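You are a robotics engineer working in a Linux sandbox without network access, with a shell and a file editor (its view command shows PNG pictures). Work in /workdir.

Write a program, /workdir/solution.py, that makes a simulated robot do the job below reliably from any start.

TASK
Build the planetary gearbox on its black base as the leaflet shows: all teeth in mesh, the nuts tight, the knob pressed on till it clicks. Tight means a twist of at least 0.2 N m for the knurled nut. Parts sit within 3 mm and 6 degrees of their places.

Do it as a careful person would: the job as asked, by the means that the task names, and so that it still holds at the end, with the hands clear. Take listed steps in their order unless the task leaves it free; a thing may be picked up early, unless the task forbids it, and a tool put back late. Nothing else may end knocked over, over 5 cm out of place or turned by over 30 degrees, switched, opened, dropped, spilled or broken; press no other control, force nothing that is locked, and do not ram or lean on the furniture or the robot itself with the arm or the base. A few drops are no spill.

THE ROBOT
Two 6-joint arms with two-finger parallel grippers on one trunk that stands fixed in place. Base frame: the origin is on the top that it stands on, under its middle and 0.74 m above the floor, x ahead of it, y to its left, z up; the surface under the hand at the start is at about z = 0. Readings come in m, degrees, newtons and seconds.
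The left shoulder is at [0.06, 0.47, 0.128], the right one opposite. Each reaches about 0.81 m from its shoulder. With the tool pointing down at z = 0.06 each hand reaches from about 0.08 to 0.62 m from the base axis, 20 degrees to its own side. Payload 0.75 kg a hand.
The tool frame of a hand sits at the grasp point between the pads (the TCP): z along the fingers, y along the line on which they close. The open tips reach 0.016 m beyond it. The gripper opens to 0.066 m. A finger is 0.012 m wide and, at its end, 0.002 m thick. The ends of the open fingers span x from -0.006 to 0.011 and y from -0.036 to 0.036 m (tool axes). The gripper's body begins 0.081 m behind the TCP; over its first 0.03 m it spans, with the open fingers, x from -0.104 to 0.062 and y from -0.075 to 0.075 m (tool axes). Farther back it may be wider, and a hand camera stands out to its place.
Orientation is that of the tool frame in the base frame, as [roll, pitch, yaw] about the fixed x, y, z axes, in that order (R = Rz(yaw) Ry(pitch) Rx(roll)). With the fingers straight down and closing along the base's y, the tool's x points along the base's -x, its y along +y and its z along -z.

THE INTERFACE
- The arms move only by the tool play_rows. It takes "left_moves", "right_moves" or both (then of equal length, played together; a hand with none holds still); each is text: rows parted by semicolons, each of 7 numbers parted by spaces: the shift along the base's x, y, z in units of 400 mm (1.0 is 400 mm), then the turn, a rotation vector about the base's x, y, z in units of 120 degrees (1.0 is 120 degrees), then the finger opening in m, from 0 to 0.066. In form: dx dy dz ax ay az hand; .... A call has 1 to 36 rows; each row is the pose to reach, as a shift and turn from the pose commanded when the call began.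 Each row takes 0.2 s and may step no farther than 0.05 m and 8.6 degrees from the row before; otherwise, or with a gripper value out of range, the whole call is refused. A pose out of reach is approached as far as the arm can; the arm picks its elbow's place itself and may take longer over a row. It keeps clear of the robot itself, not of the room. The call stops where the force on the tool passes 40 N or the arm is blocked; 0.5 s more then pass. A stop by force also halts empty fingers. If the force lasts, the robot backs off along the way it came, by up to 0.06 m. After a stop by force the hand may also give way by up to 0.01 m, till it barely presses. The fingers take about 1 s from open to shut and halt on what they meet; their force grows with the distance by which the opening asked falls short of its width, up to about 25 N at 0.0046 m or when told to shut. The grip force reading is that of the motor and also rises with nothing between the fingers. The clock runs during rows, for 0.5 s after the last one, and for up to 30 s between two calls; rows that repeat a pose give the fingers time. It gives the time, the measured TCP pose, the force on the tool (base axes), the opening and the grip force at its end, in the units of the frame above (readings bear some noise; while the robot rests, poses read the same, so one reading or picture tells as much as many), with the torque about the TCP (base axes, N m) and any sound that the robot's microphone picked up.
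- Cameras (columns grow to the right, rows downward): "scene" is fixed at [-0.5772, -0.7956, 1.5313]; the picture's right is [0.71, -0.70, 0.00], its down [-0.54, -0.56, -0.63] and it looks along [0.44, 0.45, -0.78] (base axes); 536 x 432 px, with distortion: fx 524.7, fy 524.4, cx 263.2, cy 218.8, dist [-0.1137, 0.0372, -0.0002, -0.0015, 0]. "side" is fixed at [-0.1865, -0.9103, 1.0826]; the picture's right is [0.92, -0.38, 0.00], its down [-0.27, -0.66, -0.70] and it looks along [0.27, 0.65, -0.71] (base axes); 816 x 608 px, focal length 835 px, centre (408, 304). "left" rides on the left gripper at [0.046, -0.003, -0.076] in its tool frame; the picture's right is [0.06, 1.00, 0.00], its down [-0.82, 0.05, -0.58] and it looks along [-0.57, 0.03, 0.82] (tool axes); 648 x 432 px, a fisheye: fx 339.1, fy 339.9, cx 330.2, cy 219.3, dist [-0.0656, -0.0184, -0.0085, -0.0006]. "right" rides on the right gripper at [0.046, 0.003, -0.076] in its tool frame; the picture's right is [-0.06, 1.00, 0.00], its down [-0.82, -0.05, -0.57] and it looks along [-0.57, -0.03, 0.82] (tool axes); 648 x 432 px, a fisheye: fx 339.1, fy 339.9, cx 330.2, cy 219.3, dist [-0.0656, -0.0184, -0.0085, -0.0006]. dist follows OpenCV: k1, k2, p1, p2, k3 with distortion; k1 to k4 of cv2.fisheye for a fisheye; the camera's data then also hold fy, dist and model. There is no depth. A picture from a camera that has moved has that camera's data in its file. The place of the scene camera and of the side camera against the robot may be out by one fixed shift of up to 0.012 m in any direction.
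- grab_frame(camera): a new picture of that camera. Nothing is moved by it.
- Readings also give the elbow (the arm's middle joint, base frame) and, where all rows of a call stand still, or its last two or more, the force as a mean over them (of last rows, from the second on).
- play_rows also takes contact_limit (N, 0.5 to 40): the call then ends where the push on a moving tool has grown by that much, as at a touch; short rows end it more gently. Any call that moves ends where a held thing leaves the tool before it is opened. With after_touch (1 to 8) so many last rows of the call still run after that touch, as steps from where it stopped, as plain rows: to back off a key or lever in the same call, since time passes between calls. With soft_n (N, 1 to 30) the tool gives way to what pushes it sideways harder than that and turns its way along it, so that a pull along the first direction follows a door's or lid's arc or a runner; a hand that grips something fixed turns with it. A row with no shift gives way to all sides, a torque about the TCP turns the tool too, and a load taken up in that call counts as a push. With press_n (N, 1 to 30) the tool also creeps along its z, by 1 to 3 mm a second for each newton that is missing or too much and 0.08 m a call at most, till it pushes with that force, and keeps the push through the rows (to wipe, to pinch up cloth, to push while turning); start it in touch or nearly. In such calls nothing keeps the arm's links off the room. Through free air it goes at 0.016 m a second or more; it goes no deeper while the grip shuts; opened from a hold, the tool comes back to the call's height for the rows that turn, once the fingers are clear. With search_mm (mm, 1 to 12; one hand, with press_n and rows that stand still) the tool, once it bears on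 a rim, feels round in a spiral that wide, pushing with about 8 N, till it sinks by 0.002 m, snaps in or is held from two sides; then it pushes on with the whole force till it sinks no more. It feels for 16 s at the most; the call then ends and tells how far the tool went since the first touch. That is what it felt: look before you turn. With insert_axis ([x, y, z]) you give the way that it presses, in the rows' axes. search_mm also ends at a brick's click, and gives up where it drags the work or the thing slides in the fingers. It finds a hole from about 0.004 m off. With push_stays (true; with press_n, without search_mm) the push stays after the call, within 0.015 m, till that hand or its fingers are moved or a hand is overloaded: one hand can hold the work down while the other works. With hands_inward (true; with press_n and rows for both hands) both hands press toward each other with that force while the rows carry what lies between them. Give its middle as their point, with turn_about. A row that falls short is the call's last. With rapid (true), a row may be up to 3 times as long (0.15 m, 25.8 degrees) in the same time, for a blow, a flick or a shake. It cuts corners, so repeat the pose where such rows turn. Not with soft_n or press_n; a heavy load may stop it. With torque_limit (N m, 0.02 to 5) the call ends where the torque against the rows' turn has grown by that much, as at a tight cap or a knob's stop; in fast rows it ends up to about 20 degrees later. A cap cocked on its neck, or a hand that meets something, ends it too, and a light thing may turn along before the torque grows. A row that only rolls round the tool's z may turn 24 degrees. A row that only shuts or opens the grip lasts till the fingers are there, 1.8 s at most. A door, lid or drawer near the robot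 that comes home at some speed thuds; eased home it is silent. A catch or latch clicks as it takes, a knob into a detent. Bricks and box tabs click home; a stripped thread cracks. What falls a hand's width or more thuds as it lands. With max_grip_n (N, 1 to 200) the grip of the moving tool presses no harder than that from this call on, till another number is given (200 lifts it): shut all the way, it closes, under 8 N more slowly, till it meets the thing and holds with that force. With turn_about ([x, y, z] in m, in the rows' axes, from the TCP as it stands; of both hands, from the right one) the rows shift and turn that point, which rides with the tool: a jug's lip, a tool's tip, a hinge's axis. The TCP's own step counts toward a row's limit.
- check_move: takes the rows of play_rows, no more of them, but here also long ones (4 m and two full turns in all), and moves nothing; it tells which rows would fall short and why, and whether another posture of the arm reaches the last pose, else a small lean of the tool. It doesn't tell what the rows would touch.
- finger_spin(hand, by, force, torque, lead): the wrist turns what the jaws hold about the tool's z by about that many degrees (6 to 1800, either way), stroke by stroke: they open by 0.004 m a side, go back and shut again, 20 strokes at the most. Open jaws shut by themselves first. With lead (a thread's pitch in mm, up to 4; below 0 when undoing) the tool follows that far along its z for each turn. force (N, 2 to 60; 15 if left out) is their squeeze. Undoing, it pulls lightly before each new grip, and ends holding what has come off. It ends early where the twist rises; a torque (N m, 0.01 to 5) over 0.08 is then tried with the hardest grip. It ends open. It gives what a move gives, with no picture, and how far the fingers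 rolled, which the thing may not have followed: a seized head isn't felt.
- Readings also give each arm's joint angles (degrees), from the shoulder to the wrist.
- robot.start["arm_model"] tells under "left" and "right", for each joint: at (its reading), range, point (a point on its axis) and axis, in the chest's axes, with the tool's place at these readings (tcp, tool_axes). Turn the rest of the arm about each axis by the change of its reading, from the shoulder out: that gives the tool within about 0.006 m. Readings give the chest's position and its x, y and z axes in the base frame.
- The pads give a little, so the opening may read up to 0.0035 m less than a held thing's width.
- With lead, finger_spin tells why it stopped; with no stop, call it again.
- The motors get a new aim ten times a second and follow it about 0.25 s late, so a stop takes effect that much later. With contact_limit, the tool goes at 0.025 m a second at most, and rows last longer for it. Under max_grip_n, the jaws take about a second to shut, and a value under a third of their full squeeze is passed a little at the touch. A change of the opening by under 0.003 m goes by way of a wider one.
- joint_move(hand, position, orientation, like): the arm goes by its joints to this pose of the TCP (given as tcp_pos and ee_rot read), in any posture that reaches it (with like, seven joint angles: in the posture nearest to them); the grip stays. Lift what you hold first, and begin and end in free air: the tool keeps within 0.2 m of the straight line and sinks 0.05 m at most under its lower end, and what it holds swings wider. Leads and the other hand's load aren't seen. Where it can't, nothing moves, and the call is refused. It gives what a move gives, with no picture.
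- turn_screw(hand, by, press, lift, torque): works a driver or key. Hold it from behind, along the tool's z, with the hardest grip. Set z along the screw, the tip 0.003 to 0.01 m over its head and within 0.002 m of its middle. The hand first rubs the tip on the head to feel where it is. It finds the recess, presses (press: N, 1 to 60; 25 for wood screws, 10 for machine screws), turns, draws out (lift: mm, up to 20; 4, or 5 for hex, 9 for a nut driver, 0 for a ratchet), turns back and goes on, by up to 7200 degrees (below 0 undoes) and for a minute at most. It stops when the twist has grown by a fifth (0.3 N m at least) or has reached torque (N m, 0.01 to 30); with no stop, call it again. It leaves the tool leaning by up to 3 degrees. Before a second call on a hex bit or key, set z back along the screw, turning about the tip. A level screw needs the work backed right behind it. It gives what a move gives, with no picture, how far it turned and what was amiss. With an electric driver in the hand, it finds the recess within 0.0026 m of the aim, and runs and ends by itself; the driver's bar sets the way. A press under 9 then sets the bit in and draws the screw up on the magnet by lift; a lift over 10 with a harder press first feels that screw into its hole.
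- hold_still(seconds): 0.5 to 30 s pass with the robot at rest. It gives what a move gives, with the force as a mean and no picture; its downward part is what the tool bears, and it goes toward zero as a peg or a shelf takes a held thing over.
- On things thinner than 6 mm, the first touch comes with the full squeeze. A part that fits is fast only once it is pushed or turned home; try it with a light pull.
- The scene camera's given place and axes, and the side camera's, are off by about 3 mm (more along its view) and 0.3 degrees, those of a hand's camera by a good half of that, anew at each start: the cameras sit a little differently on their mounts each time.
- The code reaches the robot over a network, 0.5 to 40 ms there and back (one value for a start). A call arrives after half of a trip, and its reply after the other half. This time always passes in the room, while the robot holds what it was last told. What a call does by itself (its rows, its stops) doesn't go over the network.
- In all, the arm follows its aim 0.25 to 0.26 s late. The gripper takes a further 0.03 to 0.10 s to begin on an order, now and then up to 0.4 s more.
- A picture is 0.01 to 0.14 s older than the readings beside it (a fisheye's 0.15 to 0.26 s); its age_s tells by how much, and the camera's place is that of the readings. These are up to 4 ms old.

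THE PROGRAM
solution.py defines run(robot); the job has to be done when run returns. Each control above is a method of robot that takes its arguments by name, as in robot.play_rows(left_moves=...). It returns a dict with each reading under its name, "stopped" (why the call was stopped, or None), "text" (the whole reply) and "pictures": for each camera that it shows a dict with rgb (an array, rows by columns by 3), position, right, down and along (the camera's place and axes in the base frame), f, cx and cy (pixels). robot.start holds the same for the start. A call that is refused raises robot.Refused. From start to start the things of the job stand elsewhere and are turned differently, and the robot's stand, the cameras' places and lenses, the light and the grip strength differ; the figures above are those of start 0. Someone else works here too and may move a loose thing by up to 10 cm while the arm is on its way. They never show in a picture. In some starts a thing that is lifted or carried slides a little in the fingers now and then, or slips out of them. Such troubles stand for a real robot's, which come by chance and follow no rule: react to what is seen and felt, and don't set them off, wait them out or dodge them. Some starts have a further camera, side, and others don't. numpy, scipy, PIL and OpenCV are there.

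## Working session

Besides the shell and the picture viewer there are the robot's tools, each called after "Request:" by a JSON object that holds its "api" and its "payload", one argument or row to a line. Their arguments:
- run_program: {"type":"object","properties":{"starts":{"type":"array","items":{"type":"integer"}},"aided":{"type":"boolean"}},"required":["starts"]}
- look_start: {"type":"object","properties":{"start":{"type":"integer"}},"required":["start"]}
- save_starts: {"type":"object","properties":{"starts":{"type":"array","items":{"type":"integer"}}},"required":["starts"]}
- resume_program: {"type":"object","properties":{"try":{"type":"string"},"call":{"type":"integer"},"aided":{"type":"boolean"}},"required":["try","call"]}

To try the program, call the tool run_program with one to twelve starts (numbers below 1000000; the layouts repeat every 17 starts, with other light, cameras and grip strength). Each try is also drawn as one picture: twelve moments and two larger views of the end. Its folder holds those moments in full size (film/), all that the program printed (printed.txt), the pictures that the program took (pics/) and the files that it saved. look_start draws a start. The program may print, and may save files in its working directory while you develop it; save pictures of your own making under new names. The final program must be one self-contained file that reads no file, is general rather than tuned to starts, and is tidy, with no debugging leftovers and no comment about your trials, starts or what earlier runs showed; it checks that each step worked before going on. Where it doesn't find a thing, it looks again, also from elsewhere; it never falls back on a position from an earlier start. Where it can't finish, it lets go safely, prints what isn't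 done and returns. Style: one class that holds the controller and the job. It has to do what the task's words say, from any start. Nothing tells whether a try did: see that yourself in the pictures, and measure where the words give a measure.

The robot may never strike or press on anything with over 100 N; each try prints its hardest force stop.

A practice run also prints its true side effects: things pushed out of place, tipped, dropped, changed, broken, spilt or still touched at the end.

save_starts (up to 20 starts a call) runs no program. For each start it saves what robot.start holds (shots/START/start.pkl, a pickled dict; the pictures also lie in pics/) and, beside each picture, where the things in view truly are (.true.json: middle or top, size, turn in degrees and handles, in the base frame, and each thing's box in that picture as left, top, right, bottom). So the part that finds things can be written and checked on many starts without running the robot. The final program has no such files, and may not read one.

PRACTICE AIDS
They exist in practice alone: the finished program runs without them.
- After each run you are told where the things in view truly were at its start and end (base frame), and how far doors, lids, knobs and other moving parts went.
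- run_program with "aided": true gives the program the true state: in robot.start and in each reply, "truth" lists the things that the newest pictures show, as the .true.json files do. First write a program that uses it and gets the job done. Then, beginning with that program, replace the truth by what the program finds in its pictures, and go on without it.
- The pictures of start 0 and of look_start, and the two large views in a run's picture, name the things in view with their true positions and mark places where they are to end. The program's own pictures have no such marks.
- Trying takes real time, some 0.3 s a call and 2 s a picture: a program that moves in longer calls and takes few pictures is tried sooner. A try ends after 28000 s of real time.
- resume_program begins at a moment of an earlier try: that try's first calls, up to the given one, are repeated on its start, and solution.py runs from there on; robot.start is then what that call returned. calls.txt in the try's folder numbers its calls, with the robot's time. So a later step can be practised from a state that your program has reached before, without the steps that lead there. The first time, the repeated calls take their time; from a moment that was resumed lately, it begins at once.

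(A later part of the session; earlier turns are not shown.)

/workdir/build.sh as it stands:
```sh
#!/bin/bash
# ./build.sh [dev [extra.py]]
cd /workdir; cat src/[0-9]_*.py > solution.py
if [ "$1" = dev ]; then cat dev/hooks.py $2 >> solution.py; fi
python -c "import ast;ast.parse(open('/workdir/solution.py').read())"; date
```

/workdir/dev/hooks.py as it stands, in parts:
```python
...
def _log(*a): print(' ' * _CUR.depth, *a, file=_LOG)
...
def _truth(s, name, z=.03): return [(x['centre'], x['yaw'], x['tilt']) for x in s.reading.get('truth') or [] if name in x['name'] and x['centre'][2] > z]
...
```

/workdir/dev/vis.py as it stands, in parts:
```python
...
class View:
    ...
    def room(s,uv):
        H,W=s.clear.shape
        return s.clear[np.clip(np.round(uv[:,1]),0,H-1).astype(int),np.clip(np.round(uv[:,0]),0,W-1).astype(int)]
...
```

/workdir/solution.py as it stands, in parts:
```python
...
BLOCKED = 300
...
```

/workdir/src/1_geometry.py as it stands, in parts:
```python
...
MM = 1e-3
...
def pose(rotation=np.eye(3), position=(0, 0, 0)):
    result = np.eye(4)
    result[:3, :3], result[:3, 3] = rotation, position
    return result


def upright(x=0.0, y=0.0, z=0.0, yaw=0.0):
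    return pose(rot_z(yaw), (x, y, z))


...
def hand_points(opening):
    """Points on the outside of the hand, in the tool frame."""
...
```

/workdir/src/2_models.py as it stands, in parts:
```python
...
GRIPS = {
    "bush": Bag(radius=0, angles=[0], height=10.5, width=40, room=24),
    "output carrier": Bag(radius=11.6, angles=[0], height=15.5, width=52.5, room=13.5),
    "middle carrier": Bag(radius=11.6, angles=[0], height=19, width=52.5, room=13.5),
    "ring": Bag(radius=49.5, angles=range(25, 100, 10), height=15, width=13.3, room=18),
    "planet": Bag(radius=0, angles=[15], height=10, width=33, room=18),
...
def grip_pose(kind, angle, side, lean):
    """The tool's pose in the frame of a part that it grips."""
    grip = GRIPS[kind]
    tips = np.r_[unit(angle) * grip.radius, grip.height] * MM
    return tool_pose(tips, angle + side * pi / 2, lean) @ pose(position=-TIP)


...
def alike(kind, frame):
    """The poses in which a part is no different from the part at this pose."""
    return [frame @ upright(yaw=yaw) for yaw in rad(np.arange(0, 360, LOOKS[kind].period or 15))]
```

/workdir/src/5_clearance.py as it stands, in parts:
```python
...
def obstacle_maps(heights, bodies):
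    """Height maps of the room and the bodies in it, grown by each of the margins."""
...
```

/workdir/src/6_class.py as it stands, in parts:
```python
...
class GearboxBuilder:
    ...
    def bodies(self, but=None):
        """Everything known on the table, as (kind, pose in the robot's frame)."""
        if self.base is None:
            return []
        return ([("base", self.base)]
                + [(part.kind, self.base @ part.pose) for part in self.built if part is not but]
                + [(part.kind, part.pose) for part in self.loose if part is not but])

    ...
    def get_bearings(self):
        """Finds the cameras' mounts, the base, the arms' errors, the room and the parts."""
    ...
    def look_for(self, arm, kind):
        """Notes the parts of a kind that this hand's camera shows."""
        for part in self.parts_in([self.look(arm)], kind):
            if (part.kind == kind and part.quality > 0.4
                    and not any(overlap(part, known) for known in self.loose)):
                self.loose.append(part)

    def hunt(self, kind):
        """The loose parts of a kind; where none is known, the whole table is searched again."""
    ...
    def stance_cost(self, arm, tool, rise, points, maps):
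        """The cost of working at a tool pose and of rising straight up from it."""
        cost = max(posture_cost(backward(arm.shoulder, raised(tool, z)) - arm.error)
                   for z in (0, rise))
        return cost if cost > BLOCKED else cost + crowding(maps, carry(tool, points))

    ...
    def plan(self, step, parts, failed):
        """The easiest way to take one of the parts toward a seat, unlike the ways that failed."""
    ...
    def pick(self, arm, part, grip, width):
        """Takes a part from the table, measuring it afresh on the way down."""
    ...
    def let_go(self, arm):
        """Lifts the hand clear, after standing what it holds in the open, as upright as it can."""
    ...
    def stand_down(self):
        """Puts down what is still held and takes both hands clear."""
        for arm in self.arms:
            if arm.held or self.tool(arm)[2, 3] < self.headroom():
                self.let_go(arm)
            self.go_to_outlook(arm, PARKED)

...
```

```bash
cd /workdir && cat src/1_geometry.py src/2_models.py
```

```text
"""Builds the two-stage planetary gearbox with two arms and their hand cameras.

Parts are found by colour and measured by fitting edge models to the pictures. The arms'
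readings are corrected against the gearbox base, and each part is aimed at its seat from a
picture that shows both. Lengths are in metres, but the part drawings are in millimetres.
"""
from itertools import product
from types import SimpleNamespace as Bag

import cv2
import numpy as np
from numpy import degrees as deg, pi, radians as rad
from numpy.linalg import norm
from scipy.ndimage import median_filter
from scipy.optimize import least_squares
from scipy.spatial.transform import Rotation

MM = 1e-3


# ---------------------------------------------------------------- poses

def rot_y(angle):
    c, s = np.cos(angle), np.sin(angle)
    return np.array([[c, 0, s], [0, 1, 0], [-s, 0, c]])


def rot_z(angle):
    c, s = np.cos(angle), np.sin(angle)
    return np.array([[c, -s, 0], [s, c, 0], [0, 0, 1]])


def rot_exp(vector):
    return cv2.Rodrigues(np.asarray(vector, float))[0]


def rot_log(matrix):
    return Rotation.from_matrix(matrix).as_rotvec()


def pose(rotation=np.eye(3), position=(0, 0, 0)):
    result = np.eye(4)
    result[:3, :3], result[:3, 3] = rotation, position
    return result


def upright(x=0.0, y=0.0, z=0.0, yaw=0.0):
    return pose(rot_z(yaw), (x, y, z))


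def inverse(frame):
    return pose(frame[:3, :3].T, -frame[:3, :3].T @ frame[:3, 3])


def carry(frame, points):
    return np.asarray(points) @ frame[:3, :3].T + frame[:3, 3]


def raised(frame, height):
    return upright(z=height) @ frame


def yaw_of(frame):
    return np.arctan2(frame[1, 0] - frame[0, 1], frame[0, 0] + frame[1, 1])


def tilt_of(frame):
    return np.arccos(np.clip(frame[2, 2], -1, 1))


def twist(start, end):
    """Shift and rotation vector from one pose to another."""
    return np.r_[end[:3, 3] - start[:3, 3], rot_log(end[:3, :3] @ start[:3, :3].T)]


def nearest(frames, frame):
    return min(frames, key=lambda other: norm((other - frame)[:3] * [0.01, 0.01, 0.01, 1]))


def near(a, b, distance):
    """Whether two poses are within a distance, a degree counting as about a millimetre."""
    return norm(twist(a, b) * [1, 1, 1, 0.06, 0.06, 0.05]) < distance


def wrap(angle, period=2 * pi):
    return (angle + period / 2) % period - period / 2


def unit(angle):
    return np.stack([np.cos(angle), np.sin(angle)], -1)


def lean_for(held):
    """The hand's lean at which a part with this pose in the tool frame stands upright."""
    return np.arctan2(-held[0, 2], -held[2, 2])


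def tool_pose(position, heading, lean=0.0):
    """Fingers down, the camera facing the heading, the tips leaning that way by lean."""
    return pose(rot_z(heading) @ rot_y(pi - lean), position)


# ---------------------------------------------------------------- the robot's build

SHOULDERS = {"left": np.array([0.06, 0.47, 0.128]), "right": np.array([0.06, -0.47, 0.128])}
UPPER_ARM, FOREARM, WRIST = np.array([0.06, 0, 0.3]), 0.3, 0.1997
JOINT_LOW, JOINT_HIGH = rad([-170, -70, 24, -100, 14, -165]), rad([170, 66, 170, 100, 120, 165])
STICTION = rad([0.10, 0.95, 0.22, 0.12, 0.14, 0.12])  # how far each joint trails its aim
OPEN = 0.066
TIP = np.array([3.7, 0, 15.3]) * MM  # middle of the fingertips in the tool frame
NUT_TIP = np.array([2.4, 0, 15.3]) * MM  # a nut is turned nearer the axis that the hand rolls about
PINCH = TIP - [0, 0, 4 * MM]  # where a part pivots between the fingers
SIGHT = rot_y(rad(-26))  # its z is the hand camera's line of sight to that point
FINGER_EDGES = np.array([[(18.43, 24.2, -35), (8.58, 1.73, 15.29)],
                         [(-1.11, 0, 15.37), (-24.96, 6.62, -50)],
                         [(8.58, 0, 15.3), (-1.11, 0, 15.37)]]) * MM
FINGER_OUTLINE = np.array([(8.58, 0, 15.3), (8.58, 1.73, 15.29), (18.43, 24.2, -35),
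                           (28.5, 25, -46.7), (29, 60, -47), (0, 60, -80), (-29.4, 7.8, -62),
                           (-1.11, 0, 15.37)]) * MM


def forward(shoulder, q):
    turn = rot_z(q[0]) @ rot_y(q[1])
    elbow = shoulder + turn @ UPPER_ARM
    turn = turn @ rot_y(q[2])
    wrist = elbow + FOREARM * turn[:, 2]
    turn = turn @ rot_z(q[3]) @ rot_y(q[4]) @ rot_z(q[5])
    return pose(turn, wrist + WRIST * turn[:, 2])


def backward(shoulder, tool):
    """Joint angles for a tool pose; a pose out of reach gives a stretched elbow."""
    wrist = tool[:3, 3] - WRIST * tool[:3, 2] - shoulder
    upper, kink = norm(UPPER_ARM), np.arctan2(UPPER_ARM[0], UPPER_ARM[2])
    span = min(norm(wrist), upper + FOREARM - 1e-9)
    waist = np.arctan2(wrist[1], wrist[0])
    lift = np.arctan2(norm(wrist[:2]), wrist[2]) - kink
    lift -= np.arccos((upper ** 2 + span ** 2 - FOREARM ** 2) / (2 * upper * span))
    elbow = pi + kink - np.arccos((upper ** 2 + FOREARM ** 2 - span ** 2) / (2 * upper * FOREARM))
    m = (rot_z(waist) @ rot_y(lift + elbow)).T @ tool[:3, :3]
    return np.array([waist, lift, elbow, np.arctan2(m[1, 2], m[0, 2]), tilt_of(m),
                     np.arctan2(m[2, 1], -m[2, 0])])


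def jacobian(shoulder, q):
    here = forward(shoulder, q)
    return np.array([twist(here, forward(shoulder, q + 1e-5 * e)) for e in np.eye(6)]).T / 1e-5


def joint_margin(q):
    return min((q - JOINT_LOW).min(), (JOINT_HIGH - q).min())


def both_fingers(points, opening):
    return [(points + [0, opening / 2, 0]) * [1, side, 1] for side in (1, -1)]


def hand_points(opening):
    """Points on the outside of the hand, in the tool frame."""
    tip = [(8.6, 0, 15.3), (8.6, 2, 15.3), (-1.1, 0, 15.3), (-1.1, 2, 15.3)]
    knee = [(18.5, 5, -35), (18.5, 24.5, -35), (-19.5, 5, -35), (-19.5, 24.5, -35)]
    root = list(product((-27, 0, 27), (6, 27), (-47, -65)))
    finger = np.vstack([np.linspace(tip, knee, 8).reshape(-1, 3), root]) * MM
    rail = product((-32, 0, 32), np.linspace(-75, 75, 9), (-81, -110))
    camera = product((38, 50, 62), (-18, 0, 18), (-70, -105))
    bracket = product((-55, -80, -108), (-24, 0, 24), (-86, -135))
    return np.vstack(both_fingers(finger, opening) + [np.array([*rail, *camera, *bracket]) * MM])


# ---------------------------------------------------------------- the parts' drawings (mm)

def circle(radius, count=40, at=(0, 0)):
    return unit(np.arange(count) * 2 * pi / count) * radius / np.cos(pi / count) + at


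def arc(radius, first, last, count, at=(0, 0)):
    return unit(np.linspace(first, last, count)) * radius + at


def between(a, b, count):
    return np.linspace(a, b, count + 1)[1:-1]


def around(piece, count):
    return np.vstack([np.asarray(piece) @ rot_z(2 * pi * k / count)[:2, :2].T
                      for k in range(count)])


def spider(reach, radius, notch, count):
    """Three arms with round ends."""
    corner = unit(pi / 3) * notch
    away = corner - [reach, 0]
    angle = np.arctan2(away[1], away[0]) - np.arccos(radius / norm(away))
    end = arc(radius, -angle, angle, 11, (reach, 0))
    return around(np.vstack([[corner * [1, -1]], between(corner * [1, -1], end[0], count), end,
                             between(end[-1], corner, count)]), 3)


def lugged_circle(radius, reach, lug):
    angle = np.arcsin(lug / radius)
    end, wall = arc(lug, -pi / 2, pi / 2, 11, (reach, 0)), arc(radius, angle, 2 * pi / 3 - angle, 34)
    return around(np.vstack([between(wall[0] * [1, -1], end[0], 2), end,
                             between(end[-1], wall[0], 2), wall]), 3)


def wall(heights, loops, trust=1.0):
    """A side surface through level loops, from foot to top; trust weighs its edges in a fit."""
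    return Bag(corners=np.array([np.c_[loop, np.full(len(loop), z)]
                                 for z, loop in zip(heights, loops)]), trust=trust)


def plate(foot, top, outline, trust=1.0):
    return wall((foot, top), (outline, outline), trust)


def drum(foot, top, radius, bevels=(0, 0), at=(0, 0), trust=1.0):
    profile = sorted({(foot, radius - bevels[0]), (foot + abs(bevels[0]), radius),
                      (top - abs(bevels[1]), radius), (top, radius - bevels[1])})
    return wall([z for z, _ in profile],
                [circle(r, 16 + int(1.4 * radius), at) for _, r in profile], trust)


def bore(foot, top, radius, bevel=0, at=(0, 0), trust=1.0):
    return Bag(corners=drum(foot, top, radius, (-bevel, -bevel), at).corners[:, ::-1], trust=trust)


def teeth(foot, top, flank, count, trust=1.0, roof=1.35):
    """A piece for each tooth; flank lists radii and half widths, and both ends are roofed."""
    outline = np.vstack([np.array(flank) * [1, -1], flank[::-1]])
    loops = np.array([outline * [1, width] for width in (0.15, 1, 1, 0.15)])
    return [[wall((foot, foot + roof, top - roof, top), loops @ rot_z(yaw)[:2, :2].T, trust)]
            for yaw in np.arange(count) * 2 * pi / count]


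def edge_samples(side):
    """Rows of point, span and the normals of the two faces, along the convex edges of a wall."""
    here, after = side.corners, np.roll(side.corners, -1, 1)
    faces = np.cross(after[:-1] - here[1:], after[1:] - here[:-1])
    faces /= norm(faces, axis=2)[..., None]
    up = 0 * faces[:1] + [0, 0, 1]
    rows = [*np.dstack([(here + after) / 2, after - here, np.r_[faces, up], np.r_[-up, faces]])]
    for low, high, face in zip(here, here[1:], faces):
        count = max(1, int((high - low)[0, 2] / 3 + 0.77))
        rows += [np.c_[low + (high - low) * (k + 0.5) / count, (high - low) / count,
                       np.roll(face, 1, 0), face] for k in range(count)]
    rows = np.vstack(rows)
    rows[:, 3:6] *= side.trust
    return rows[(np.cross(rows[:, 6:9], rows[:, 9:]) * rows[:, 3:6]).sum(1) > 1e-4]


def solid(*pieces, cell=0.25):
    """Edge samples and height maps of a set of pieces, each an outer wall and those of its holes."""
    corners = np.vstack([piece[0].corners.reshape(-1, 3) for piece in pieces])
    radius = norm(corners[:, :2], axis=1).max()
    half = int(radius / cell) + 3
    low = np.full((2 * half + 1,) * 2, 9, "f4")
    high = -low
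    for outer, *holes in pieces:
        for loop in np.vstack(np.linspace(outer.corners[:-1], outer.corners[1:], 3)):
            loops = [loop] + [hole.corners[1] for hole in holes]
            loops = [np.round((each[:, :2] / cell + half) * 16).astype("i4") for each in loops]
            inside = np.nonzero(cv2.fillPoly(np.zeros(low.shape, "u1"), loops, 1, shift=4) > 0)
            low[inside] = np.minimum(low[inside], loop[0, 2] * MM)
            high[inside] = np.maximum(high[inside], loop[0, 2] * MM)
    rows = np.vstack([edge_samples(side) for piece in pieces for side in piece])
    length = norm(rows[:, 3:6], axis=1)
    return Bag(point=rows[:, :3] * MM, tangent=rows[:, 3:6] / length[:, None], length=length * MM,
               normal=rows[:, 6:9], other_normal=rows[:, 9:], radius=radius * MM,
               height=corners[:, 2].max() * MM, low=low, high=high, half=half, cell=cell * MM)


STUDS, PINS = around([(65, 0)], 3), around([(30, 0)], 3)
TOOTH = [(11.5, 2.03), (14.5, 2.02), (17, 0.75)]
RING_TOOTH = [(43.15, 1.05), (45.5, 1.85), (48.3, 3.8)]

SHAPES = {
    "base": solid(
        [plate(0, 5.8, around(np.linspace([74.7, -74.7], [74.7, 74.7], 31)[:-1], 4), 0.8)],
        [drum(5.8, 16, 40, trust=0)],
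        [drum(16, 30, 74.85), bore(16, 30, 16.47)],
        *[[drum(5.8, 8.8, 4.8, at=at, trust=0.7)] for at in around([(66, 66)], 4)],
        *[[drum(30, 99.9, 3.75, (0, 1.5), at)] for at in STUDS], cell=0.4),
    "bush": solid(
        [drum(0, 14, 16.1, (1, 0)), bore(0, 16, 10.25, 0.4)],
        [drum(14, 16, 20), bore(14, 16, 10.6, trust=0)]),
    "output carrier": solid(
        [drum(0, 14.6, 9.9, (1, 0))],
        [plate(14.6, 19.5, spider(30, 7.85, 12.9, 8))],
        *[[drum(19.5, 34.8, 3.8, (0, 0.8), at)] for at in PINS]),
    "middle carrier": solid(
        [drum(0, 19, 11.7, trust=0.5)], *teeth(0, 19, TOOTH, 12),
        [plate(19, 23, spider(30, 7.85, 12.9, 8))],
        *[[drum(23, 38.3, 3.8, (0, 0.8), at)] for at in PINS]),
    "ring": solid(
        [plate(0, 24, lugged_circle(56.03, 65, 9.4)), bore(0, 24, 48.3),
         *[bore(0, 24, 4.45, at=at) for at in STUDS]],
        *teeth(0, 24, RING_TOOTH, 36, trust=0.4)),
    "planet": solid(
        [drum(0, 16, 11.7), bore(0, 16, 4.13, 0.4)], *teeth(0, 16, TOOTH, 12)),
    "sun": solid(
        [drum(0, 16, 11.7)], *teeth(0, 16, TOOTH, 12),
        [drum(16, 40, 5.9)], [drum(40, 51.3, 4.4)]),
    "cover": solid(
        [plate(0, 6, spider(65, 11, 12.75, 16)), bore(0, 6, 6.3),
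         *[bore(0, 6, 4.43, at=at) for at in STUDS]],
        [drum(6, 18, 15.9), bore(6, 18, 6.3)]),
    "nut": solid(
        [drum(0, 7, 7.9, trust=0.6), bore(0, 7, 5, trust=0)],
        [drum(6, 15, 13, trust=0.3), bore(0, 16, 4.12)],
        [wall((14, 15), (circle(6, 34), circle(13, 34)), 0.5), bore(14, 15, 5, trust=0)]),
    "knob": solid(
        [drum(0, 18, 11.3)], [drum(18, 30, 21.6, (1, 1.1))], [drum(29, 30, 20.6, trust=0.6)]),
}


# period: the turn (degrees) after which a part looks the same; hue: its range against the
# table's colour, None for white and steel; patch: the outer and inner radius (mm) that it fills.
LOOKS = {
    "ring": Bag(period=120, hue=(-170, -115), patch=(57, 42)),
    "output carrier": Bag(period=120, hue=(85, 145), patch=(20, 0)),
    "middle carrier": Bag(period=120, hue=(21, 44), patch=(20, 0)),
    "bush": Bag(period=0, hue=(27, 52), patch=(20, 0)),
    "sun": Bag(period=30, hue=(42, 68), patch=(16, 0)),
    "knob": Bag(period=0, hue=(-20, 20), patch=(22, 0)),
    "cover": Bag(period=120, hue=None, patch=(14, 0)),
    "planet": Bag(period=30, hue=None, patch=(14, 0)),
    "nut": Bag(period=0, hue=None, patch=(14, 0)),
}


def turns_of(kind, step):
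    """Turns about the part's axis, step degrees apart, that cover all its looks."""
    period = LOOKS[kind].period or 1
    return [upright(yaw=yaw) for yaw in rad(wrap(np.arange(0, period, step), period))]


# How each part is pinched: the fingertips' middle (radius, angles round the axis and height; the
# fingers close along that radius), the width between them and their room on the way in (mm).
GRIPS = {
    "bush": Bag(radius=0, angles=[0], height=10.5, width=40, room=24),
    "output carrier": Bag(radius=11.6, angles=[0], height=15.5, width=52.5, room=13.5),
    "middle carrier": Bag(radius=11.6, angles=[0], height=19, width=52.5, room=13.5),
    "ring": Bag(radius=49.5, angles=range(25, 100, 10), height=15, width=13.3, room=18),
    "planet": Bag(radius=0, angles=[15], height=10, width=33, room=18),
    "sun": Bag(radius=0, angles=[0], height=21, width=11.5, room=22),
    "cover": Bag(radius=0, angles=range(0, 120, 15), height=10.5, width=31.8, room=18),
    "nut": Bag(radius=0, angles=[0], height=5.5, width=26, room=18),
    "knob": Bag(radius=0, angles=[0], height=20, width=41, room=21),
}


def grip_pose(kind, angle, side, lean):
    """The tool's pose in the frame of a part that it grips."""
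    grip = GRIPS[kind]
    tips = np.r_[unit(angle) * grip.radius, grip.height] * MM
    return tool_pose(tips, angle + side * pi / 2, lean) @ pose(position=-TIP)


# How a part that falls over comes to lie: its tilts (degrees), and the point (x, z) and the
# width (mm) at which it is then pinched along the axis of that tilt.
FALLS = {
    "bush": Bag(tilts=(73, 180), pinch=(0, 15), width=40),
    "output carrier": Bag(tilts=(46, 105, 180), pinch=(-29, 17), width=16),
    "middle carrier": Bag(tilts=(71, 105, 180), pinch=(-29, 21), width=16),
    "planet": Bag(tilts=(90,), pinch=(0, 9), width=33),
    "sun": Bag(tilts=(90, 109), pinch=(0, 30), width=11.5),
    "nut": Bag(tilts=(50, 90, 180), pinch=(0, 10.5), width=26),
    "knob": Bag(tilts=(60, 90, 180), pinch=(0, 24), width=41),
}


def half_period(kind):
    return upright(yaw=rad(LOOKS[kind].period / 2))


def righting_grip(kind, heading, lean):
    """The tool's pose in the frame of a fallen part that it grips."""
    x, z = FALLS[kind].pinch
    return (inverse(half_period(kind)) @ tool_pose((x * MM, 0, z * MM), heading, lean)
            @ pose(position=-PINCH))


def foot_of(kind, frame):
    """The point under a part's middle, at the height of its lowest edge."""
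    shape = SHAPES[kind]
    return np.r_[carry(frame, (0, 0, shape.height / 2))[:2], carry(frame, shape.point)[:, 2].min()]


def resting_poses(kind):
    """The ways in which a part can rest with its foot at the origin, the upright one first."""
    fallen = [pose(rot_y(rad(tilt))) @ half_period(kind)
              for tilt in (FALLS[kind].tilts if kind in FALLS else ())]
    return [np.eye(4)] + [pose(position=-foot_of(kind, frame)) @ frame for frame in fallen]


def alike(kind, frame):
    """The poses in which a part is no different from the part at this pose."""
    return [frame @ upright(yaw=yaw) for yaw in rad(np.arange(0, 360, LOOKS[kind].period or 15))]
```

```bash
cd /workdir && cat src/3_vision.py src/4_survey.py src/5_clearance.py; cat dev/x_nut.py dev/ed.py dev/brief.sh
```

```text
# ---------------------------------------------------------------- fitting drawings to pictures

def fisheye_radius(lens, angle):
    return angle * np.polyval([*lens.dist[::-1], 1], angle ** 2)


def project(lens, points):
    """Pixels of points given in the camera's frame."""
    across = np.hypot(points[..., 0], points[..., 1]) + 1e-12
    angle = np.arctan2(across, points[..., 2])
    radius = fisheye_radius(lens, np.minimum(angle, 1.2)) + np.maximum(angle - 1.2, 0)
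    return points[..., :2] * (radius / across)[..., None] * lens.focal + lens.centre


def pixels_of(view, points):
    return project(view.lens, carry(inverse(view.eye), points))


def point_at(view, pixel, height):
    """Where the ray of a pixel meets a level plane."""
    flat = (np.asarray(pixel, float) - view.lens.centre) / view.lens.focal + 1e-12
    angles = np.linspace(0, 1.3, 600)
    angle = np.interp(norm(flat), fisheye_radius(view.lens, angles), angles)
    ray = view.eye[:3, :3] @ np.r_[flat / norm(flat) * np.sin(angle), np.cos(angle)]
    return view.eye[:3, 3] + ray * (height - view.eye[2, 3]) / min(ray[2], -0.05)


def camera_pose(picture):
    left, _, right = np.linalg.svd(np.array([picture[k] for k in ("right", "down", "along")]).T)
    return pose(left @ right, picture["position"])


def make_view(picture, tool, mount, opening):
    """A hand camera's picture; clear holds each pixel's distance from the fingers and the rim."""
    lens = Bag(focal=np.array([picture["f"], picture["fy"]]), dist=list(picture["dist"])[:4],
               centre=np.array([picture["cx"], picture["cy"]]))
    free = np.zeros(picture["rgb"].shape[:2], "u1")
    cv2.circle(free, tuple(lens.centre.astype(int)), int(0.95 * lens.focal[0]), 1, -1)
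    for outline in both_fingers(FINGER_OUTLINE, opening):
        outline = np.linspace(outline, np.roll(outline, -1, 0), 10, axis=1).reshape(-1, 3)
        cv2.fillPoly(free, [project(lens, carry(inverse(mount), outline)).round().astype("i4")], 0)
    free[[0, -1]] = free[:, [0, -1]] = 0
    return Bag(image=cv2.GaussianBlur(picture["rgb"].astype("f4"), (0, 0), 0.7), lens=lens,
               clear=cv2.distanceTransform(free, cv2.DIST_L2, 3), tool=tool, eye=tool @ mount,
               edge_maps=None)


def lookup(image, pixels):
    column, row = np.moveaxis(np.round(pixels).astype(int), -1, 0)
    return image[np.clip(row, 0, image.shape[0] - 1), np.clip(column, 0, image.shape[1] - 1)]


def hidden_by(shape, points, eye):
    """Which of the points the solid hides from the eye; all in the solid's frame."""
    ray = eye - points
    ray /= norm(ray, axis=1)[:, None]
    a = (ray[:, :2] ** 2).sum(1) + 1e-12
    b = (ray[:, :2] * points[:, :2]).sum(1)
    root = np.sqrt(np.maximum(b * b - a * ((points[:, :2] ** 2).sum(1) - shape.radius ** 2), 0))
    slab = (np.array([[0], [shape.height]]) - points[:, 2]) / (ray[:, 2] + 1e-12)
    enter = np.maximum(np.maximum((-b - root) / a, slab.min(0)), 0)
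    leave = np.minimum((-b + root) / a, slab.max(0))
    crossing = leave > enter + 1e-5
    steps = np.linspace(0.03, 0.995, 36) ** 1.5
    way = enter[crossing, None] + (leave - enter)[crossing, None] * steps
    probe = (points[crossing, None] + way[..., None] * ray[crossing, None]).astype("f4")
    index = (probe[..., :2] / shape.cell + (shape.half + 0.5)).astype("i4")
    index = index[..., 1] * len(shape.low) + index[..., 0]
    hidden = np.zeros(len(points), bool)
    hidden[crossing] = ((probe[..., 2] > shape.low.ravel()[index])
                        & (probe[..., 2] < shape.high.ravel()[index])).any(1)
    return hidden


def edges_in_view(view, bodies, frame, others=(), margin=6):
    """The edges that the view shows of bodies, a list of (kind, pose in the frame).

    others, with poses in the robot's base frame, only hide.
    """
    screens = [(SHAPES[kind], inverse(frame @ at)) for kind, at in bodies]
    screens += [(SHAPES[kind], inverse(at)) for kind, at in others]
    rows = []
    for kind, at in bodies:
        shape = SHAPES[kind]
        sight = carry(inverse(frame @ at), view.eye[:3, 3]) - shape.point
        a, b = shape.normal, shape.other_normal
        facing, other_facing = (sight * a).sum(1) > 0, (sight * b).sum(1) > 0
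        sharp = (a * b).sum(1) < 0.1
        keep = np.nonzero((facing != other_facing) | (facing & sharp))[0]
        proud = shape.point[keep] + 0.3 * MM * (a[keep] + b[keep]) * [1, 1, 0] + [0, 0, 0.2 * MM]
        proud = carry(frame @ at, proud)
        shown = lookup(view.clear, pixels_of(view, proud)) > margin
        for screen, into in screens:
            keep, proud = keep[shown], proud[shown]
            shown = ~hidden_by(screen, carry(into, proud), carry(into, view.eye[:3, 3]))
        keep = keep[shown]
        rows.append(np.c_[carry(at, shape.point[keep]), shape.tangent[keep] @ at[:3, :3].T,
                          shape.length[keep]])
    rows = np.vstack(rows)
    return Bag(point=rows[:, :3], tangent=rows[:, 3:6], length=rows[:, 6])


def draw_edges(view, edges, frame):
    """Pixel, normal in the picture and weight (length in pixels) of each edge sample."""
    pixels = pixels_of(view, carry(frame, edges.point))
    along = (pixels_of(view, carry(frame, edges.point + 1e-5 * edges.tangent)) - pixels) / 1e-5
    scale = norm(along, axis=1) + 1e-9
    return pixels, along[:, ::-1] * [1, -1] / scale[:, None], np.minimum(scale * edges.length, 8)


def nearest_edges(view, pixels, normals, reach):
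    """Distance along each normal to the likeliest edge in the picture, and that edge's strength."""
    offsets = np.arange(-reach - 1.5, reach + 1.6, 0.5)
    lines = pixels[:, None] + offsets[:, None] * normals[:, None]
    aside = (normals[:, ::-1] * [1, -1])[:, None]
    profile = sum(cv2.remap(view.image, (lines + k * aside).astype("f4"), None, cv2.INTER_CUBIC,
                            borderMode=cv2.BORDER_REPLICATE) for k in (-1, 0, 1)) / 3
    step = norm(profile[:, 2:] - profile[:, :-2], axis=2) * 100 / (profile[:, 1:-1].mean(2) + 40)
    before, here, after, offsets = step[:, :-2], step[:, 1:-1], step[:, 2:], offsets[2:-2]
    strength = np.where((here >= before) & (here > after), here ** 2 / (here ** 2 + 64), 0)
    merit = strength * here ** 0.25 * np.exp(-0.5 * (offsets / (0.6 * reach)) ** 2)
    best = np.arange(len(pixels)), merit.argmax(1)
    bend = np.minimum(before[best] - 2 * here[best] + after[best], -1e-6)
    fraction = np.clip(0.25 * (before[best] - after[best]) / bend, -0.5, 0.5)
    return offsets[best[1]] + fraction, strength[best]


def pull_onto_edges(view, edges, frame, prior, spread, reaches):
    """Gauss-Newton steps of a frame toward the picture's edges.

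    spread says how far it may stray from the prior: mm along and degrees about its own axes.
    """
    if len(edges.point) < 8:
        return Bag(pose=frame, quality=0.0, support=0.0)
    stiffness = 1 / np.r_[np.array(spread[:3]) * MM, rad(spread[3:])] ** 2
    for reach in reaches:
        pixels, normals, length = draw_edges(view, edges, frame)
        miss, strength = nearest_edges(view, pixels, normals, reach)
        weight = 1.4 * length * strength / (1 + (miss / max(0.35, reach / 4)) ** 2)
        nudged = pixels_of(view, carry(frame, edges.point[:, None] + 1e-6 * np.eye(3)))
        slope = ((nudged - pixels[:, None]) * normals[:, None]).sum(2) / 1e-6
        slope = np.c_[slope, np.cross(edges.point, slope)]
        step = np.linalg.solve(
            slope.T @ (slope * weight[:, None]) + np.diag(stiffness),
            slope.T @ (weight * miss) + stiffness * twist(np.eye(4), inverse(frame) @ prior))
        frame = frame @ pose(rot_exp(step[3:]), step[:3])
    support = (length * strength * np.exp(-0.5 * (miss / 0.7) ** 2)).sum()
    return Bag(pose=frame, quality=support / (length.sum() + 20), support=support)


def refine(view, bodies, frame, spread, others=(), prior=None):
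    prior = frame if prior is None else prior
    for reaches in (8, 6, 5, 4), (3, 3, 2, 2):
        edges = edges_in_view(view, bodies, frame, others)
        found = pull_onto_edges(view, edges, frame, prior, spread, reaches)
        frame = found.pose
    return found


MAP_BORDER = 64


def edge_maps(view):
    """How clearly an edge runs through each pixel, for twelve directions."""
    if view.edge_maps is None:
        scale = (12.5 / (view.image.mean(2) + 40))[..., None]
        gx, gy = cv2.Sobel(view.image, -1, 1, 0) * scale, cv2.Sobel(view.image, -1, 0, 1) * scale
        xx, xy, yy = (gx * gx).sum(2), (gx * gy).sum(2), (gy * gy).sum(2)
        maps = []
        for c, s in unit(np.arange(12) * pi / 12).astype("f4"):
            energy = c * c * xx + 2 * c * s * xy + s * s * yy
            clarity = energy / (energy + 100) * np.square(np.square(energy / (xx + yy + 1e-3)))
            clarity[view.clear < 4] = 0.1
            clarity = np.pad(cv2.GaussianBlur(clarity, (0, 0), 0.9), MAP_BORDER, constant_values=0.1)
            maps.append((255 * clarity).astype("u1"))
        view.edge_maps = maps
    return view.edge_maps


def slide(view, bodies, frame, reach, others):
    """Score and level shift of the frame that best lay its edges on the picture's."""
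    edges = edges_in_view(view, bodies, frame, others)
    if len(edges.point) < 8:
        return 0.0, frame
    few = slice(None, None, max(1, len(edges.point) // 200))
    pixels, normals, length = (column[few] for column in draw_edges(view, edges, frame))
    directions = np.round(np.arctan2(normals[:, 1], normals[:, 0]) * 12 / pi).astype(int) % 12
    reach = min(reach, MAP_BORDER)
    maps, size = edge_maps(view), 2 * reach + 1
    total = np.zeros((size, size), "f4")
    corners = np.round(pixels).astype(int) + MAP_BORDER - reach
    for (x, y), direction, weight in zip(corners, directions, length.astype("f4")):
        total += weight * maps[direction][y:y + size, x:x + size]
    y, x = np.unravel_index(total.argmax(), total.shape)
    middle = carry(frame, edges.point.mean(0))
    moved = point_at(view, pixels_of(view, middle) + [x - reach, y - reach], middle[2])
    return total[y, x] / (length.sum() + 20), pose(position=moved - middle) @ frame


def search(view, bodies, guesses, reach, spread, others=(), tries=2):
    """The best fit within reach pixels of any of the guessed frames."""
    slid = sorted((slide(view, bodies, guess, reach, others) for guess in guesses),
                  key=lambda entry: -entry[0])
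    return max((refine(view, bodies, frame, spread, others) for _, frame in slid[:tries]),
               key=lambda found: found.quality)


def alone(kind):
    return [(kind, np.eye(4))]


def fit_mount(picture, mount, opening):
    """The camera's pose on the hand, from where the picture shows the fingers."""
    view = make_view(picture, np.eye(4), mount, opening)
    rows = []
    for (a, b), count in zip(np.vstack(both_fingers(FINGER_EDGES, opening)), (30, 30, 5) * 2):
        span = norm(b - a)
        rows += [np.r_[a + (b - a) * t, (b - a) / span, span / count]
                 for t in np.linspace(0.1, 0.9, count)]
    rows = np.array(rows)
    edges = Bag(point=carry(inverse(mount), rows[:, :3]), tangent=rows[:, 3:6] @ mount[:3, :3],
                length=rows[:, 6])
    fits = [pull_onto_edges(view, edges, mount @ pose(position=shift * MM), mount,
                            (2, 2, 3, 0.1, 0.1, 0.1), (14, 12, 10, 8, 6, 4, 3, 2, 2))
            for shift in np.vstack([np.zeros(3), 2 * np.eye(3), -2 * np.eye(3)])]
    found = max(fits, key=lambda fit: fit.quality)
    return Bag(pose=inverse(found.pose @ inverse(mount)) @ mount, quality=found.quality)


# ---------------------------------------------------------------- finding things on the table

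CELL = 2.5 * MM
GRID = np.stack(np.meshgrid(np.arange(-0.3, 0.9, CELL), np.arange(-0.75, 0.75, CELL), [0.008]),
                -1)[:, :, 0].astype("f4")
GRID_X, GRID_Y = GRID[..., 0], GRID[..., 1]


def cells_of(points):
    return (points[..., :2] - GRID[0, 0, :2]) / CELL


def disc_on_grid(centre, radius):
    return np.hypot(GRID_X - centre[0], GRID_Y - centre[1]) < radius


def from_above(view):
    """Log brightness and two colour axes on the grid, against the table's; NaN where unseen."""
    pixels = pixels_of(view, GRID).astype("f4")
    seen = (lookup(view.clear, pixels) > 5) & disc_on_grid(view.eye[:2, 3], 1.8 * view.eye[2, 3])
    colour = np.log(cv2.remap(view.image, pixels, None, cv2.INTER_LINEAR) + 12)
    middle = seen & (abs(GRID_X - 0.23) < 0.2) & (abs(GRID_Y) < 0.5)
    colour -= np.median(colour[middle if middle.sum() > 1500 else seen], axis=0)
    colour[~seen] = np.nan
    return (colour @ [[1 / 3, 1, 0], [1 / 3, -0.5, 0.866], [1 / 3, -0.5, -0.866]]).astype("f2")


def table_map(views):
    """The table from above: how the median of the views differs from the bare table."""
    layers = np.sort([from_above(view) for view in views], axis=0)
    count = np.isfinite(layers).sum(0)
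    colour = np.nan_to_num(np.take_along_axis(layers, count[None] // 2, 0)[0].astype("f4"))
    light, a, b = np.moveaxis(colour, 2, 0)
    return Bag(seen=count[..., 0] > 0, light=light, hue=deg(np.arctan2(b, a)),
               vivid=np.hypot(a, b), warm=a + 0.577 * b)


def peaks(mask, radius, least, hollow=0.0):
    """Places where the mask fills most of a disc or annulus, the fullest first."""
    steps = np.arange(-int(radius / CELL), int(radius / CELL) + 1) * CELL
    away = np.hypot(*np.meshgrid(steps, steps))
    kernel = ((away <= radius) & (away >= hollow)).astype("f4")
    fill = cv2.GaussianBlur(cv2.filter2D(mask.astype("f4"), -1, kernel / kernel.sum()), (0, 0), 2)
    top = (fill > least) & (fill >= cv2.dilate(fill, np.ones(kernel.shape, "u1")))
    places = []
    for place in GRID[top][np.argsort(-fill[top])][:200, :2]:
        if all(norm(place - other) > radius for other in places):
            places.append(place)
    return places


def find_base(view):
    """The base in a view whose pose may still be some degrees out."""
    top = table_map([view])
    dark = top.seen & (top.light < -0.55) & (top.vivid < 0.45)
    fits = [Bag(quality=0.0, support=0.0)]
    for place in peaks(dark, 0.075, 0.5)[:3]:
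        if min(norm(place - shoulder[:2]) for shoulder in SHOULDERS.values()) < 0.17:
            continue
        guesses = [upright(*point_at(view, pixels_of(view, [*place, 0.008]), z + 0.02)[:2], z, yaw)
                   for yaw in rad(np.arange(0, 360, 6)) for z in (-0.015, 0, 0.015)]
        found = search(view, alone("base"), guesses, 30, (30, 30, 30, 5, 5, 10), tries=6)
        fits += [refine(view, alone("base"), found.pose @ upright(yaw=k * pi / 2),
                        (30, 30, 30, 5, 5, 10)) for k in range(4)]
    return max(fits, key=lambda found: found.support)


def fit_arm_errors(sightings):
    """The base's pose, and for each arm its joints' zero errors and a shift, from sightings.

    A sighting is (hand, joint angles as read, the base's pose in the tool frame).
    """
    usual = np.r_[rad([0.3, 0.3, 0.3, 3, 3, 3]), [0.01] * 3]

    def unpack(x):
        return upright(x[0], x[1], 0, x[2]), dict(zip(SHOULDERS, x[3:].reshape(2, 9)))

    def misfit(x):
        base, errors = unpack(x)
        rows = [error / usual for error in errors.values()]
        for hand, q, seen in sightings:
            tool = forward(SHOULDERS[hand] + errors[hand][6:], q + errors[hand][:6])
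            rows.append(twist(base, tool @ seen) / np.r_[[MM] * 3, rad([0.25] * 3)])
        return np.concatenate(rows)

    first = forward(SHOULDERS[sightings[0][0]], sightings[0][1]) @ sightings[0][2]
    guess = np.r_[first[:2, 3], yaw_of(first), np.zeros(18)]
    return unpack(least_squares(misfit, guess, loss="soft_l1", f_scale=2).x)


def measure_room(top, base):
    """The table's open area and the heights of what stands round it, from a map of all of it."""
    bare = cv2.morphologyEx((top.seen & (top.warm < 0.08)).astype("u1"), cv2.MORPH_OPEN,
                            np.ones((7, 7)))
    _, labels, sizes, _ = cv2.connectedComponentsWithStats(bare)
    bare = labels == 1 + sizes[1:, cv2.CC_STAT_AREA].argmax()
    rows = bare.sum(1) * CELL > 0.1
    ys = GRID_Y[rows, 0]
    far, near = np.where(bare, GRID_X, -9)[rows].max(1), np.where(bare, GRID_X, 9)[rows].min(1)
    foot, wall = np.percentile(far, [20, 70])
    sides = ys[median_filter(far, 61) < (foot + wall) / 2 + CELL][[0, -1]]
    leaflet = (GRID_X > foot) & (GRID_Y > sides[0]) & (GRID_Y < sides[1])
    free = (GRID_X > np.percentile(near, 30)) & (GRID_X < wall) & rows[:, None] & ~leaflet
    free &= (abs(carry(inverse(base), GRID)[..., :2]).max(2) > 0.078) & ~disc_on_grid((0, 0), 0.056)
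    heights = np.where(leaflet, np.minimum(1.8 * (GRID_X - foot), 0.27), -1).astype("f4")
    heights[disc_on_grid((0, 0), 0.05)] = 0.09
    heights[(GRID_X > wall) | ((GRID_X < 0.015) & (abs(GRID_Y) < 0.035))] = 2
    for shoulder in SHOULDERS.values():
        free &= ~disc_on_grid(shoulder, 0.112)
        heights[disc_on_grid(shoulder, 0.108)] = 0.02
        heights[disc_on_grid(shoulder, 0.065)] = 0.2
    return Bag(free=free, heights=heights)


def colour_mask(top, kind):
    hue = LOOKS[kind].hue
    if hue:
        return (top.vivid > 0.3) & (top.hue > hue[0]) & (top.hue < hue[1])
    coloured = cv2.dilate((top.vivid > 0.4).astype("u1"), np.ones((3, 3))) > 0
    return ~coloured & (top.warm + 0.25 * np.maximum(top.light - 0.1, 0) > 0.07)


def under_top(kind, frame, points):
    """Which of the points lie under the top of a part."""
    shape, points = SHAPES[kind], carry(inverse(frame), points)
    return points[:, 2] < lookup(shape.high, points[:, :2] / shape.cell + shape.half)


def overlap(a, b):
    """Whether two things, each with a kind and a pose, claim the same room."""
    small, large = sorted((a, b), key=lambda thing: SHAPES[thing.kind].radius)
    foot = foot_of(small.kind, small.pose)
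    return (norm(foot - foot_of(large.kind, large.pose)) < 0.022 or tilt_of(large.pose) < 0.1
            and under_top(large.kind, large.pose, foot + np.c_[circle(8 * MM, 8), np.zeros(8)]).any())


def fit_resting(view, kind, level, reach, others=(), fallen=True):
    """The best fit of a part that rests near a level frame; it is taken to stand unless it
    clearly does not."""
    fits = []
    for rest in resting_poses(kind)[:None if fallen else 1]:
        turns = (turns_of(kind, 5) if abs(rest[2, 2]) > 0.99 else
                 [upright(yaw=yaw) for yaw in rad(np.arange(0, 360, 10))])
        fit = search(view, [(kind, rest)], [level @ turn for turn in turns], reach,
                     (20, 20, 0.25, 0.1, 0.1, 10), others, tries=3)
        fits.append(Bag(kind=kind, pose=upright(*fit.pose[:3, 3], yaw_of(fit.pose)) @ rest,
                        quality=fit.quality - 0.05 * bool(fits)))
    return max(fits, key=lambda fit: fit.quality)


def spot_parts(views, top, room, lost=None):
    """The parts on the table in these views, whose map is top; a lost kind may have fallen over."""
    found = []
    for kind, look in LOOKS.items():
        outer, inner = np.array(look.patch) * MM
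        for place in peaks(room.free & colour_mask(top, kind), outer, 0.35, inner)[:30]:
            place = np.r_[place, 0.008]
            showing = [view for view in views
                       if lookup(view.clear, pixels_of(view, place))
                       > 0.6 * outer * view.lens.focal[0] / norm(view.eye[:3, 3] - place)]
            fits = []
            for view in sorted(showing, key=lambda view: norm(view.eye[:3, 3] - place))[:2]:
                foot = point_at(view, pixels_of(view, place), 0.4 * SHAPES[kind].height)
                fits.append(fit_resting(view, kind, upright(*foot[:2]), int(6 / view.eye[2, 3]),
                                        fallen=kind == lost))
            found += sorted(fits, key=lambda fit: fit.quality)[-1:]
    parts = []
    for part in sorted(found, key=lambda part: -part.quality + 0.05 * (part.kind == "nut")):
        least = 0.3 if part.kind in ("nut", lost) else 0.38
        if part.quality > least and not any(overlap(part, other) for other in parts):
            parts.append(part)
    return parts


# ---------------------------------------------------------------- keeping clear of things

MARGINS = ((0, 400), (1, 60), (2, 20), (4, 6), (8, 2))  # cells of room, and the cost of less
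DETOUR, BLOCKED = 170, 300  # costs of putting a part down on the way, and of no way at all


def obstacle_maps(heights, bodies):
    """Height maps of the room and the bodies in it, grown by each of the margins."""
    heights = heights.copy()
    for kind, frame in bodies:
        shape = SHAPES[kind]
        rows, columns = 3 * np.array(np.nonzero(shape.high[::3, ::3] > 0))
        flat = (np.c_[columns, rows] - shape.half) * shape.cell
        for share in 0, 0.5, 1:
            z = share * shape.high[rows, columns] + (1 - share) * shape.low[rows, columns]
            points = carry(frame, np.c_[flat, z])
            x, y = np.clip(cells_of(points).round(), 0, np.array(heights.T.shape) - 1).astype(int).T
            np.maximum.at(heights, (y, x), points[:, 2].astype("f4"))
    return [cv2.dilate(heights, cv2.getStructuringElement(cv2.MORPH_ELLIPSE, (2 * cells + 1,) * 2))
            + 0.6 * cells * CELL for cells, _ in MARGINS]


def crowding(maps, points):
    """The cost of points being near obstacles; over BLOCKED where they are in one."""
    cells, z = cells_of(points), points[:, 2]
    cost = 400 * (z.min() < MM)
    for heights, (_, price) in zip(maps[::-1], MARGINS[::-1]):
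        if not (z < lookup(heights, cells)).any():
            break
        cost += price
    return cost


def tip_crowding(bodies, points):
    """The cost of fingertips being within a few millimetres of the bodies."""
    reach = np.vstack([circle(radius * MM, 8) for radius in (1, 2.5, 4)])
    probes = (points[:, None] + np.c_[reach, np.zeros(len(reach))]).reshape(-1, 3)
    return 0.6 * sum(under_top(kind, frame, probes).sum() for kind, frame in bodies
                     if frame[2, 3] + SHAPES[kind].height > points[:, 2].min())


def posture_cost(q):
    """The cost of a posture for fine work; over BLOCKED where the arm cannot take it."""
    margin = deg(joint_margin(q))
    stretch = max(0, 48 - deg(q[2]))
    flanks = np.array([(0, 42, -26), (0, -42, -26), (0, 28, -112), (0, -28, -112)]) * MM
    off_shoulder = min(norm(carry(forward(0, q), flanks)[:, :2], axis=1) / MM - [133, 133, 148, 148])
    return (1000 * (margin < 0) + 2 * max(0, 10 - margin) + 0.03 * stretch ** 2
            + 0.4 * max(0, 14 - off_shoulder) ** 2 + 1.5 * abs(q[5]) + 2 * abs(q[3]))


def _main(d):
    d.get_bearings()
    d.fit_part("nut", lambda: [upright(*stud, 84 * MM) for stud in STUDS[:1] * MM], STUD_TOP, 9 * MM)
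import re
class Ed:
    def __init__(s,p): s.p='/workdir/'+p; s.s=open(s.p).read()
    def rep(s,a,b):
        assert s.s.count(a)==1,(s.s.count(a),a); s.s=s.s.replace(a,b); s.save()
    def method(s,name,new):
        m=re.search(r'    def %s\(self.*?(?=\n    def |\n    # ----|\n\ndef )'%name,s.s,re.S); assert m,name
        s.s=s.s[:m.start()]+new.strip('\n')+'\n'+s.s[m.end():]; s.save()
    def func(s,name,new):
        m=re.search(r'^def %s\(.*?(?=\n\n\S|\n*\Z)'%name,s.s,re.S|re.M); assert m,name
        s.s=s.s[:m.start()]+new.strip('\n')+('\n' if s.s[m.end()-1]=='\n' else '')+s.s[m.end():]; s.save()
    def save(s): open(s.p,'w').write(s.s)
#!/bin/bash
# one line per part
for f in "$@"; do echo "== $f"; awk '
function out(){ if(k!="") printf "%s t%s c%s lean%s picks%d lowers%d stops%d %s %s\n",k,t,c,lean,p,l,st,ins,x }
/^ fit_part/{out(); k=$4; t=substr($2,3); c=substr($3,3); p=0;l=0;st=0;ins="";x="";lean=""}
/=plan/{for(i=1;i<=NF;i++) if($i=="lean") lean=lean" "substr($2,1,1)$(i+1)}
/^ *pick t/{p++} /^ *lower t/{l++} /force on the tool passed/{st++} /!!INT/{$1="";x=x" <"$0">"} /out of reach/{x=x" OOR"} /thud/{x=x" THUD"} /=open_place/{x=x" DOWN"} /^ *tamp t/{x=x" TAMP"}
/=screw|=press/{x=x" "$1$2}
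/=inspect/{$1="";ins=$0}
/Error/{x=x" "$0}
END{out()}' $f/dev.txt; done
```

```bash
cd /workdir && cat > dev/x_topple.py <<'EOF'


def _topple(d, kind, away=-50):
    global lean_for
    best = (1e9,)
    for part in d.hunt(kind):
        maps = obstacle_maps(d.room.heights, d.bodies(part))
        for arm in d.arms:
            for start in alike(kind, part.pose):
                for side in (1, -1):
                    grip = grip_pose(kind, rad(GRIPS[kind].angles[0]), side, rad(35))
                    c = d.stance_cost(arm, start @ grip, .06, hand_points((GRIPS[kind].width + GRIPS[kind].room) * MM), maps)
                    if c < best[0]: best = (c, arm, part, start, grip)
    c, arm, part, start, grip = best
    _log('TOPPLE', kind, c)
    if c > BLOCKED: return
    part.pose = start
    keep = [p for p in d.loose if p.kind == kind and p is not part]
    d.pick(arm, part, grip, GRIPS[kind].width)
    old = lean_for
    lean_for = lambda h: rad(away)
    try: d.let_go(arm)
    finally: lean_for = old
    d.look_for(arm, kind)
    _log('TRUTH', _truth(d, kind.split()[0], -1))
    step = Bag(kind=kind, rim=0, rest=0, seats=lambda: alike(kind, upright(z=.06)))
    failed = []
    for n in range(7):
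        parts = [p for p in d.loose if p.kind == kind and all(norm(p.pose[:2, 3] - k.pose[:2, 3]) > .02 for k in keep)]
        if not parts:
            print(kind, 'not refound'); d.loose = [p for p in d.loose if p.kind != kind]; d.hunt(kind); continue
        t0 = _time.process_time()
        way = d.plan(step, parts, failed)
        _log('plan cpu %.1f' % (_time.process_time() - t0))
        if not way.fallen:
            print(kind, 'upright after', n); return
        try: d.pick(way.arm, way.part, way.grip, way.width)
        except InterruptedError as e: print(kind, e)
        failed.append(way)
        t0 = _time.process_time()
        d.let_go(way.arm)
        _log('let_go cpu %.1f' % (_time.process_time() - t0)); t0 = _time.process_time()
        d.look_for(way.arm, kind)
        _log('look_for cpu %.1f' % (_time.process_time() - t0))
        _log('TRUTH', _truth(d, kind.split()[0], -1))
    print(kind, 'NOT righted')


def _main(d):
    d.get_bearings()
    for kind in ("nut", "planet", "sun", "knob", "bush", "output carrier", "middle carrier"):
        try: _topple(d, kind)
        except (RuntimeError, InterruptedError) as e:
            print(kind, 'stopped', e)
            for arm in d.arms:
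                if arm.held: d.let_go(arm)
    d.stand_down()
EOF
./build.sh dev dev/x_topple.py
```

```text
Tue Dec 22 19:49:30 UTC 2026
```

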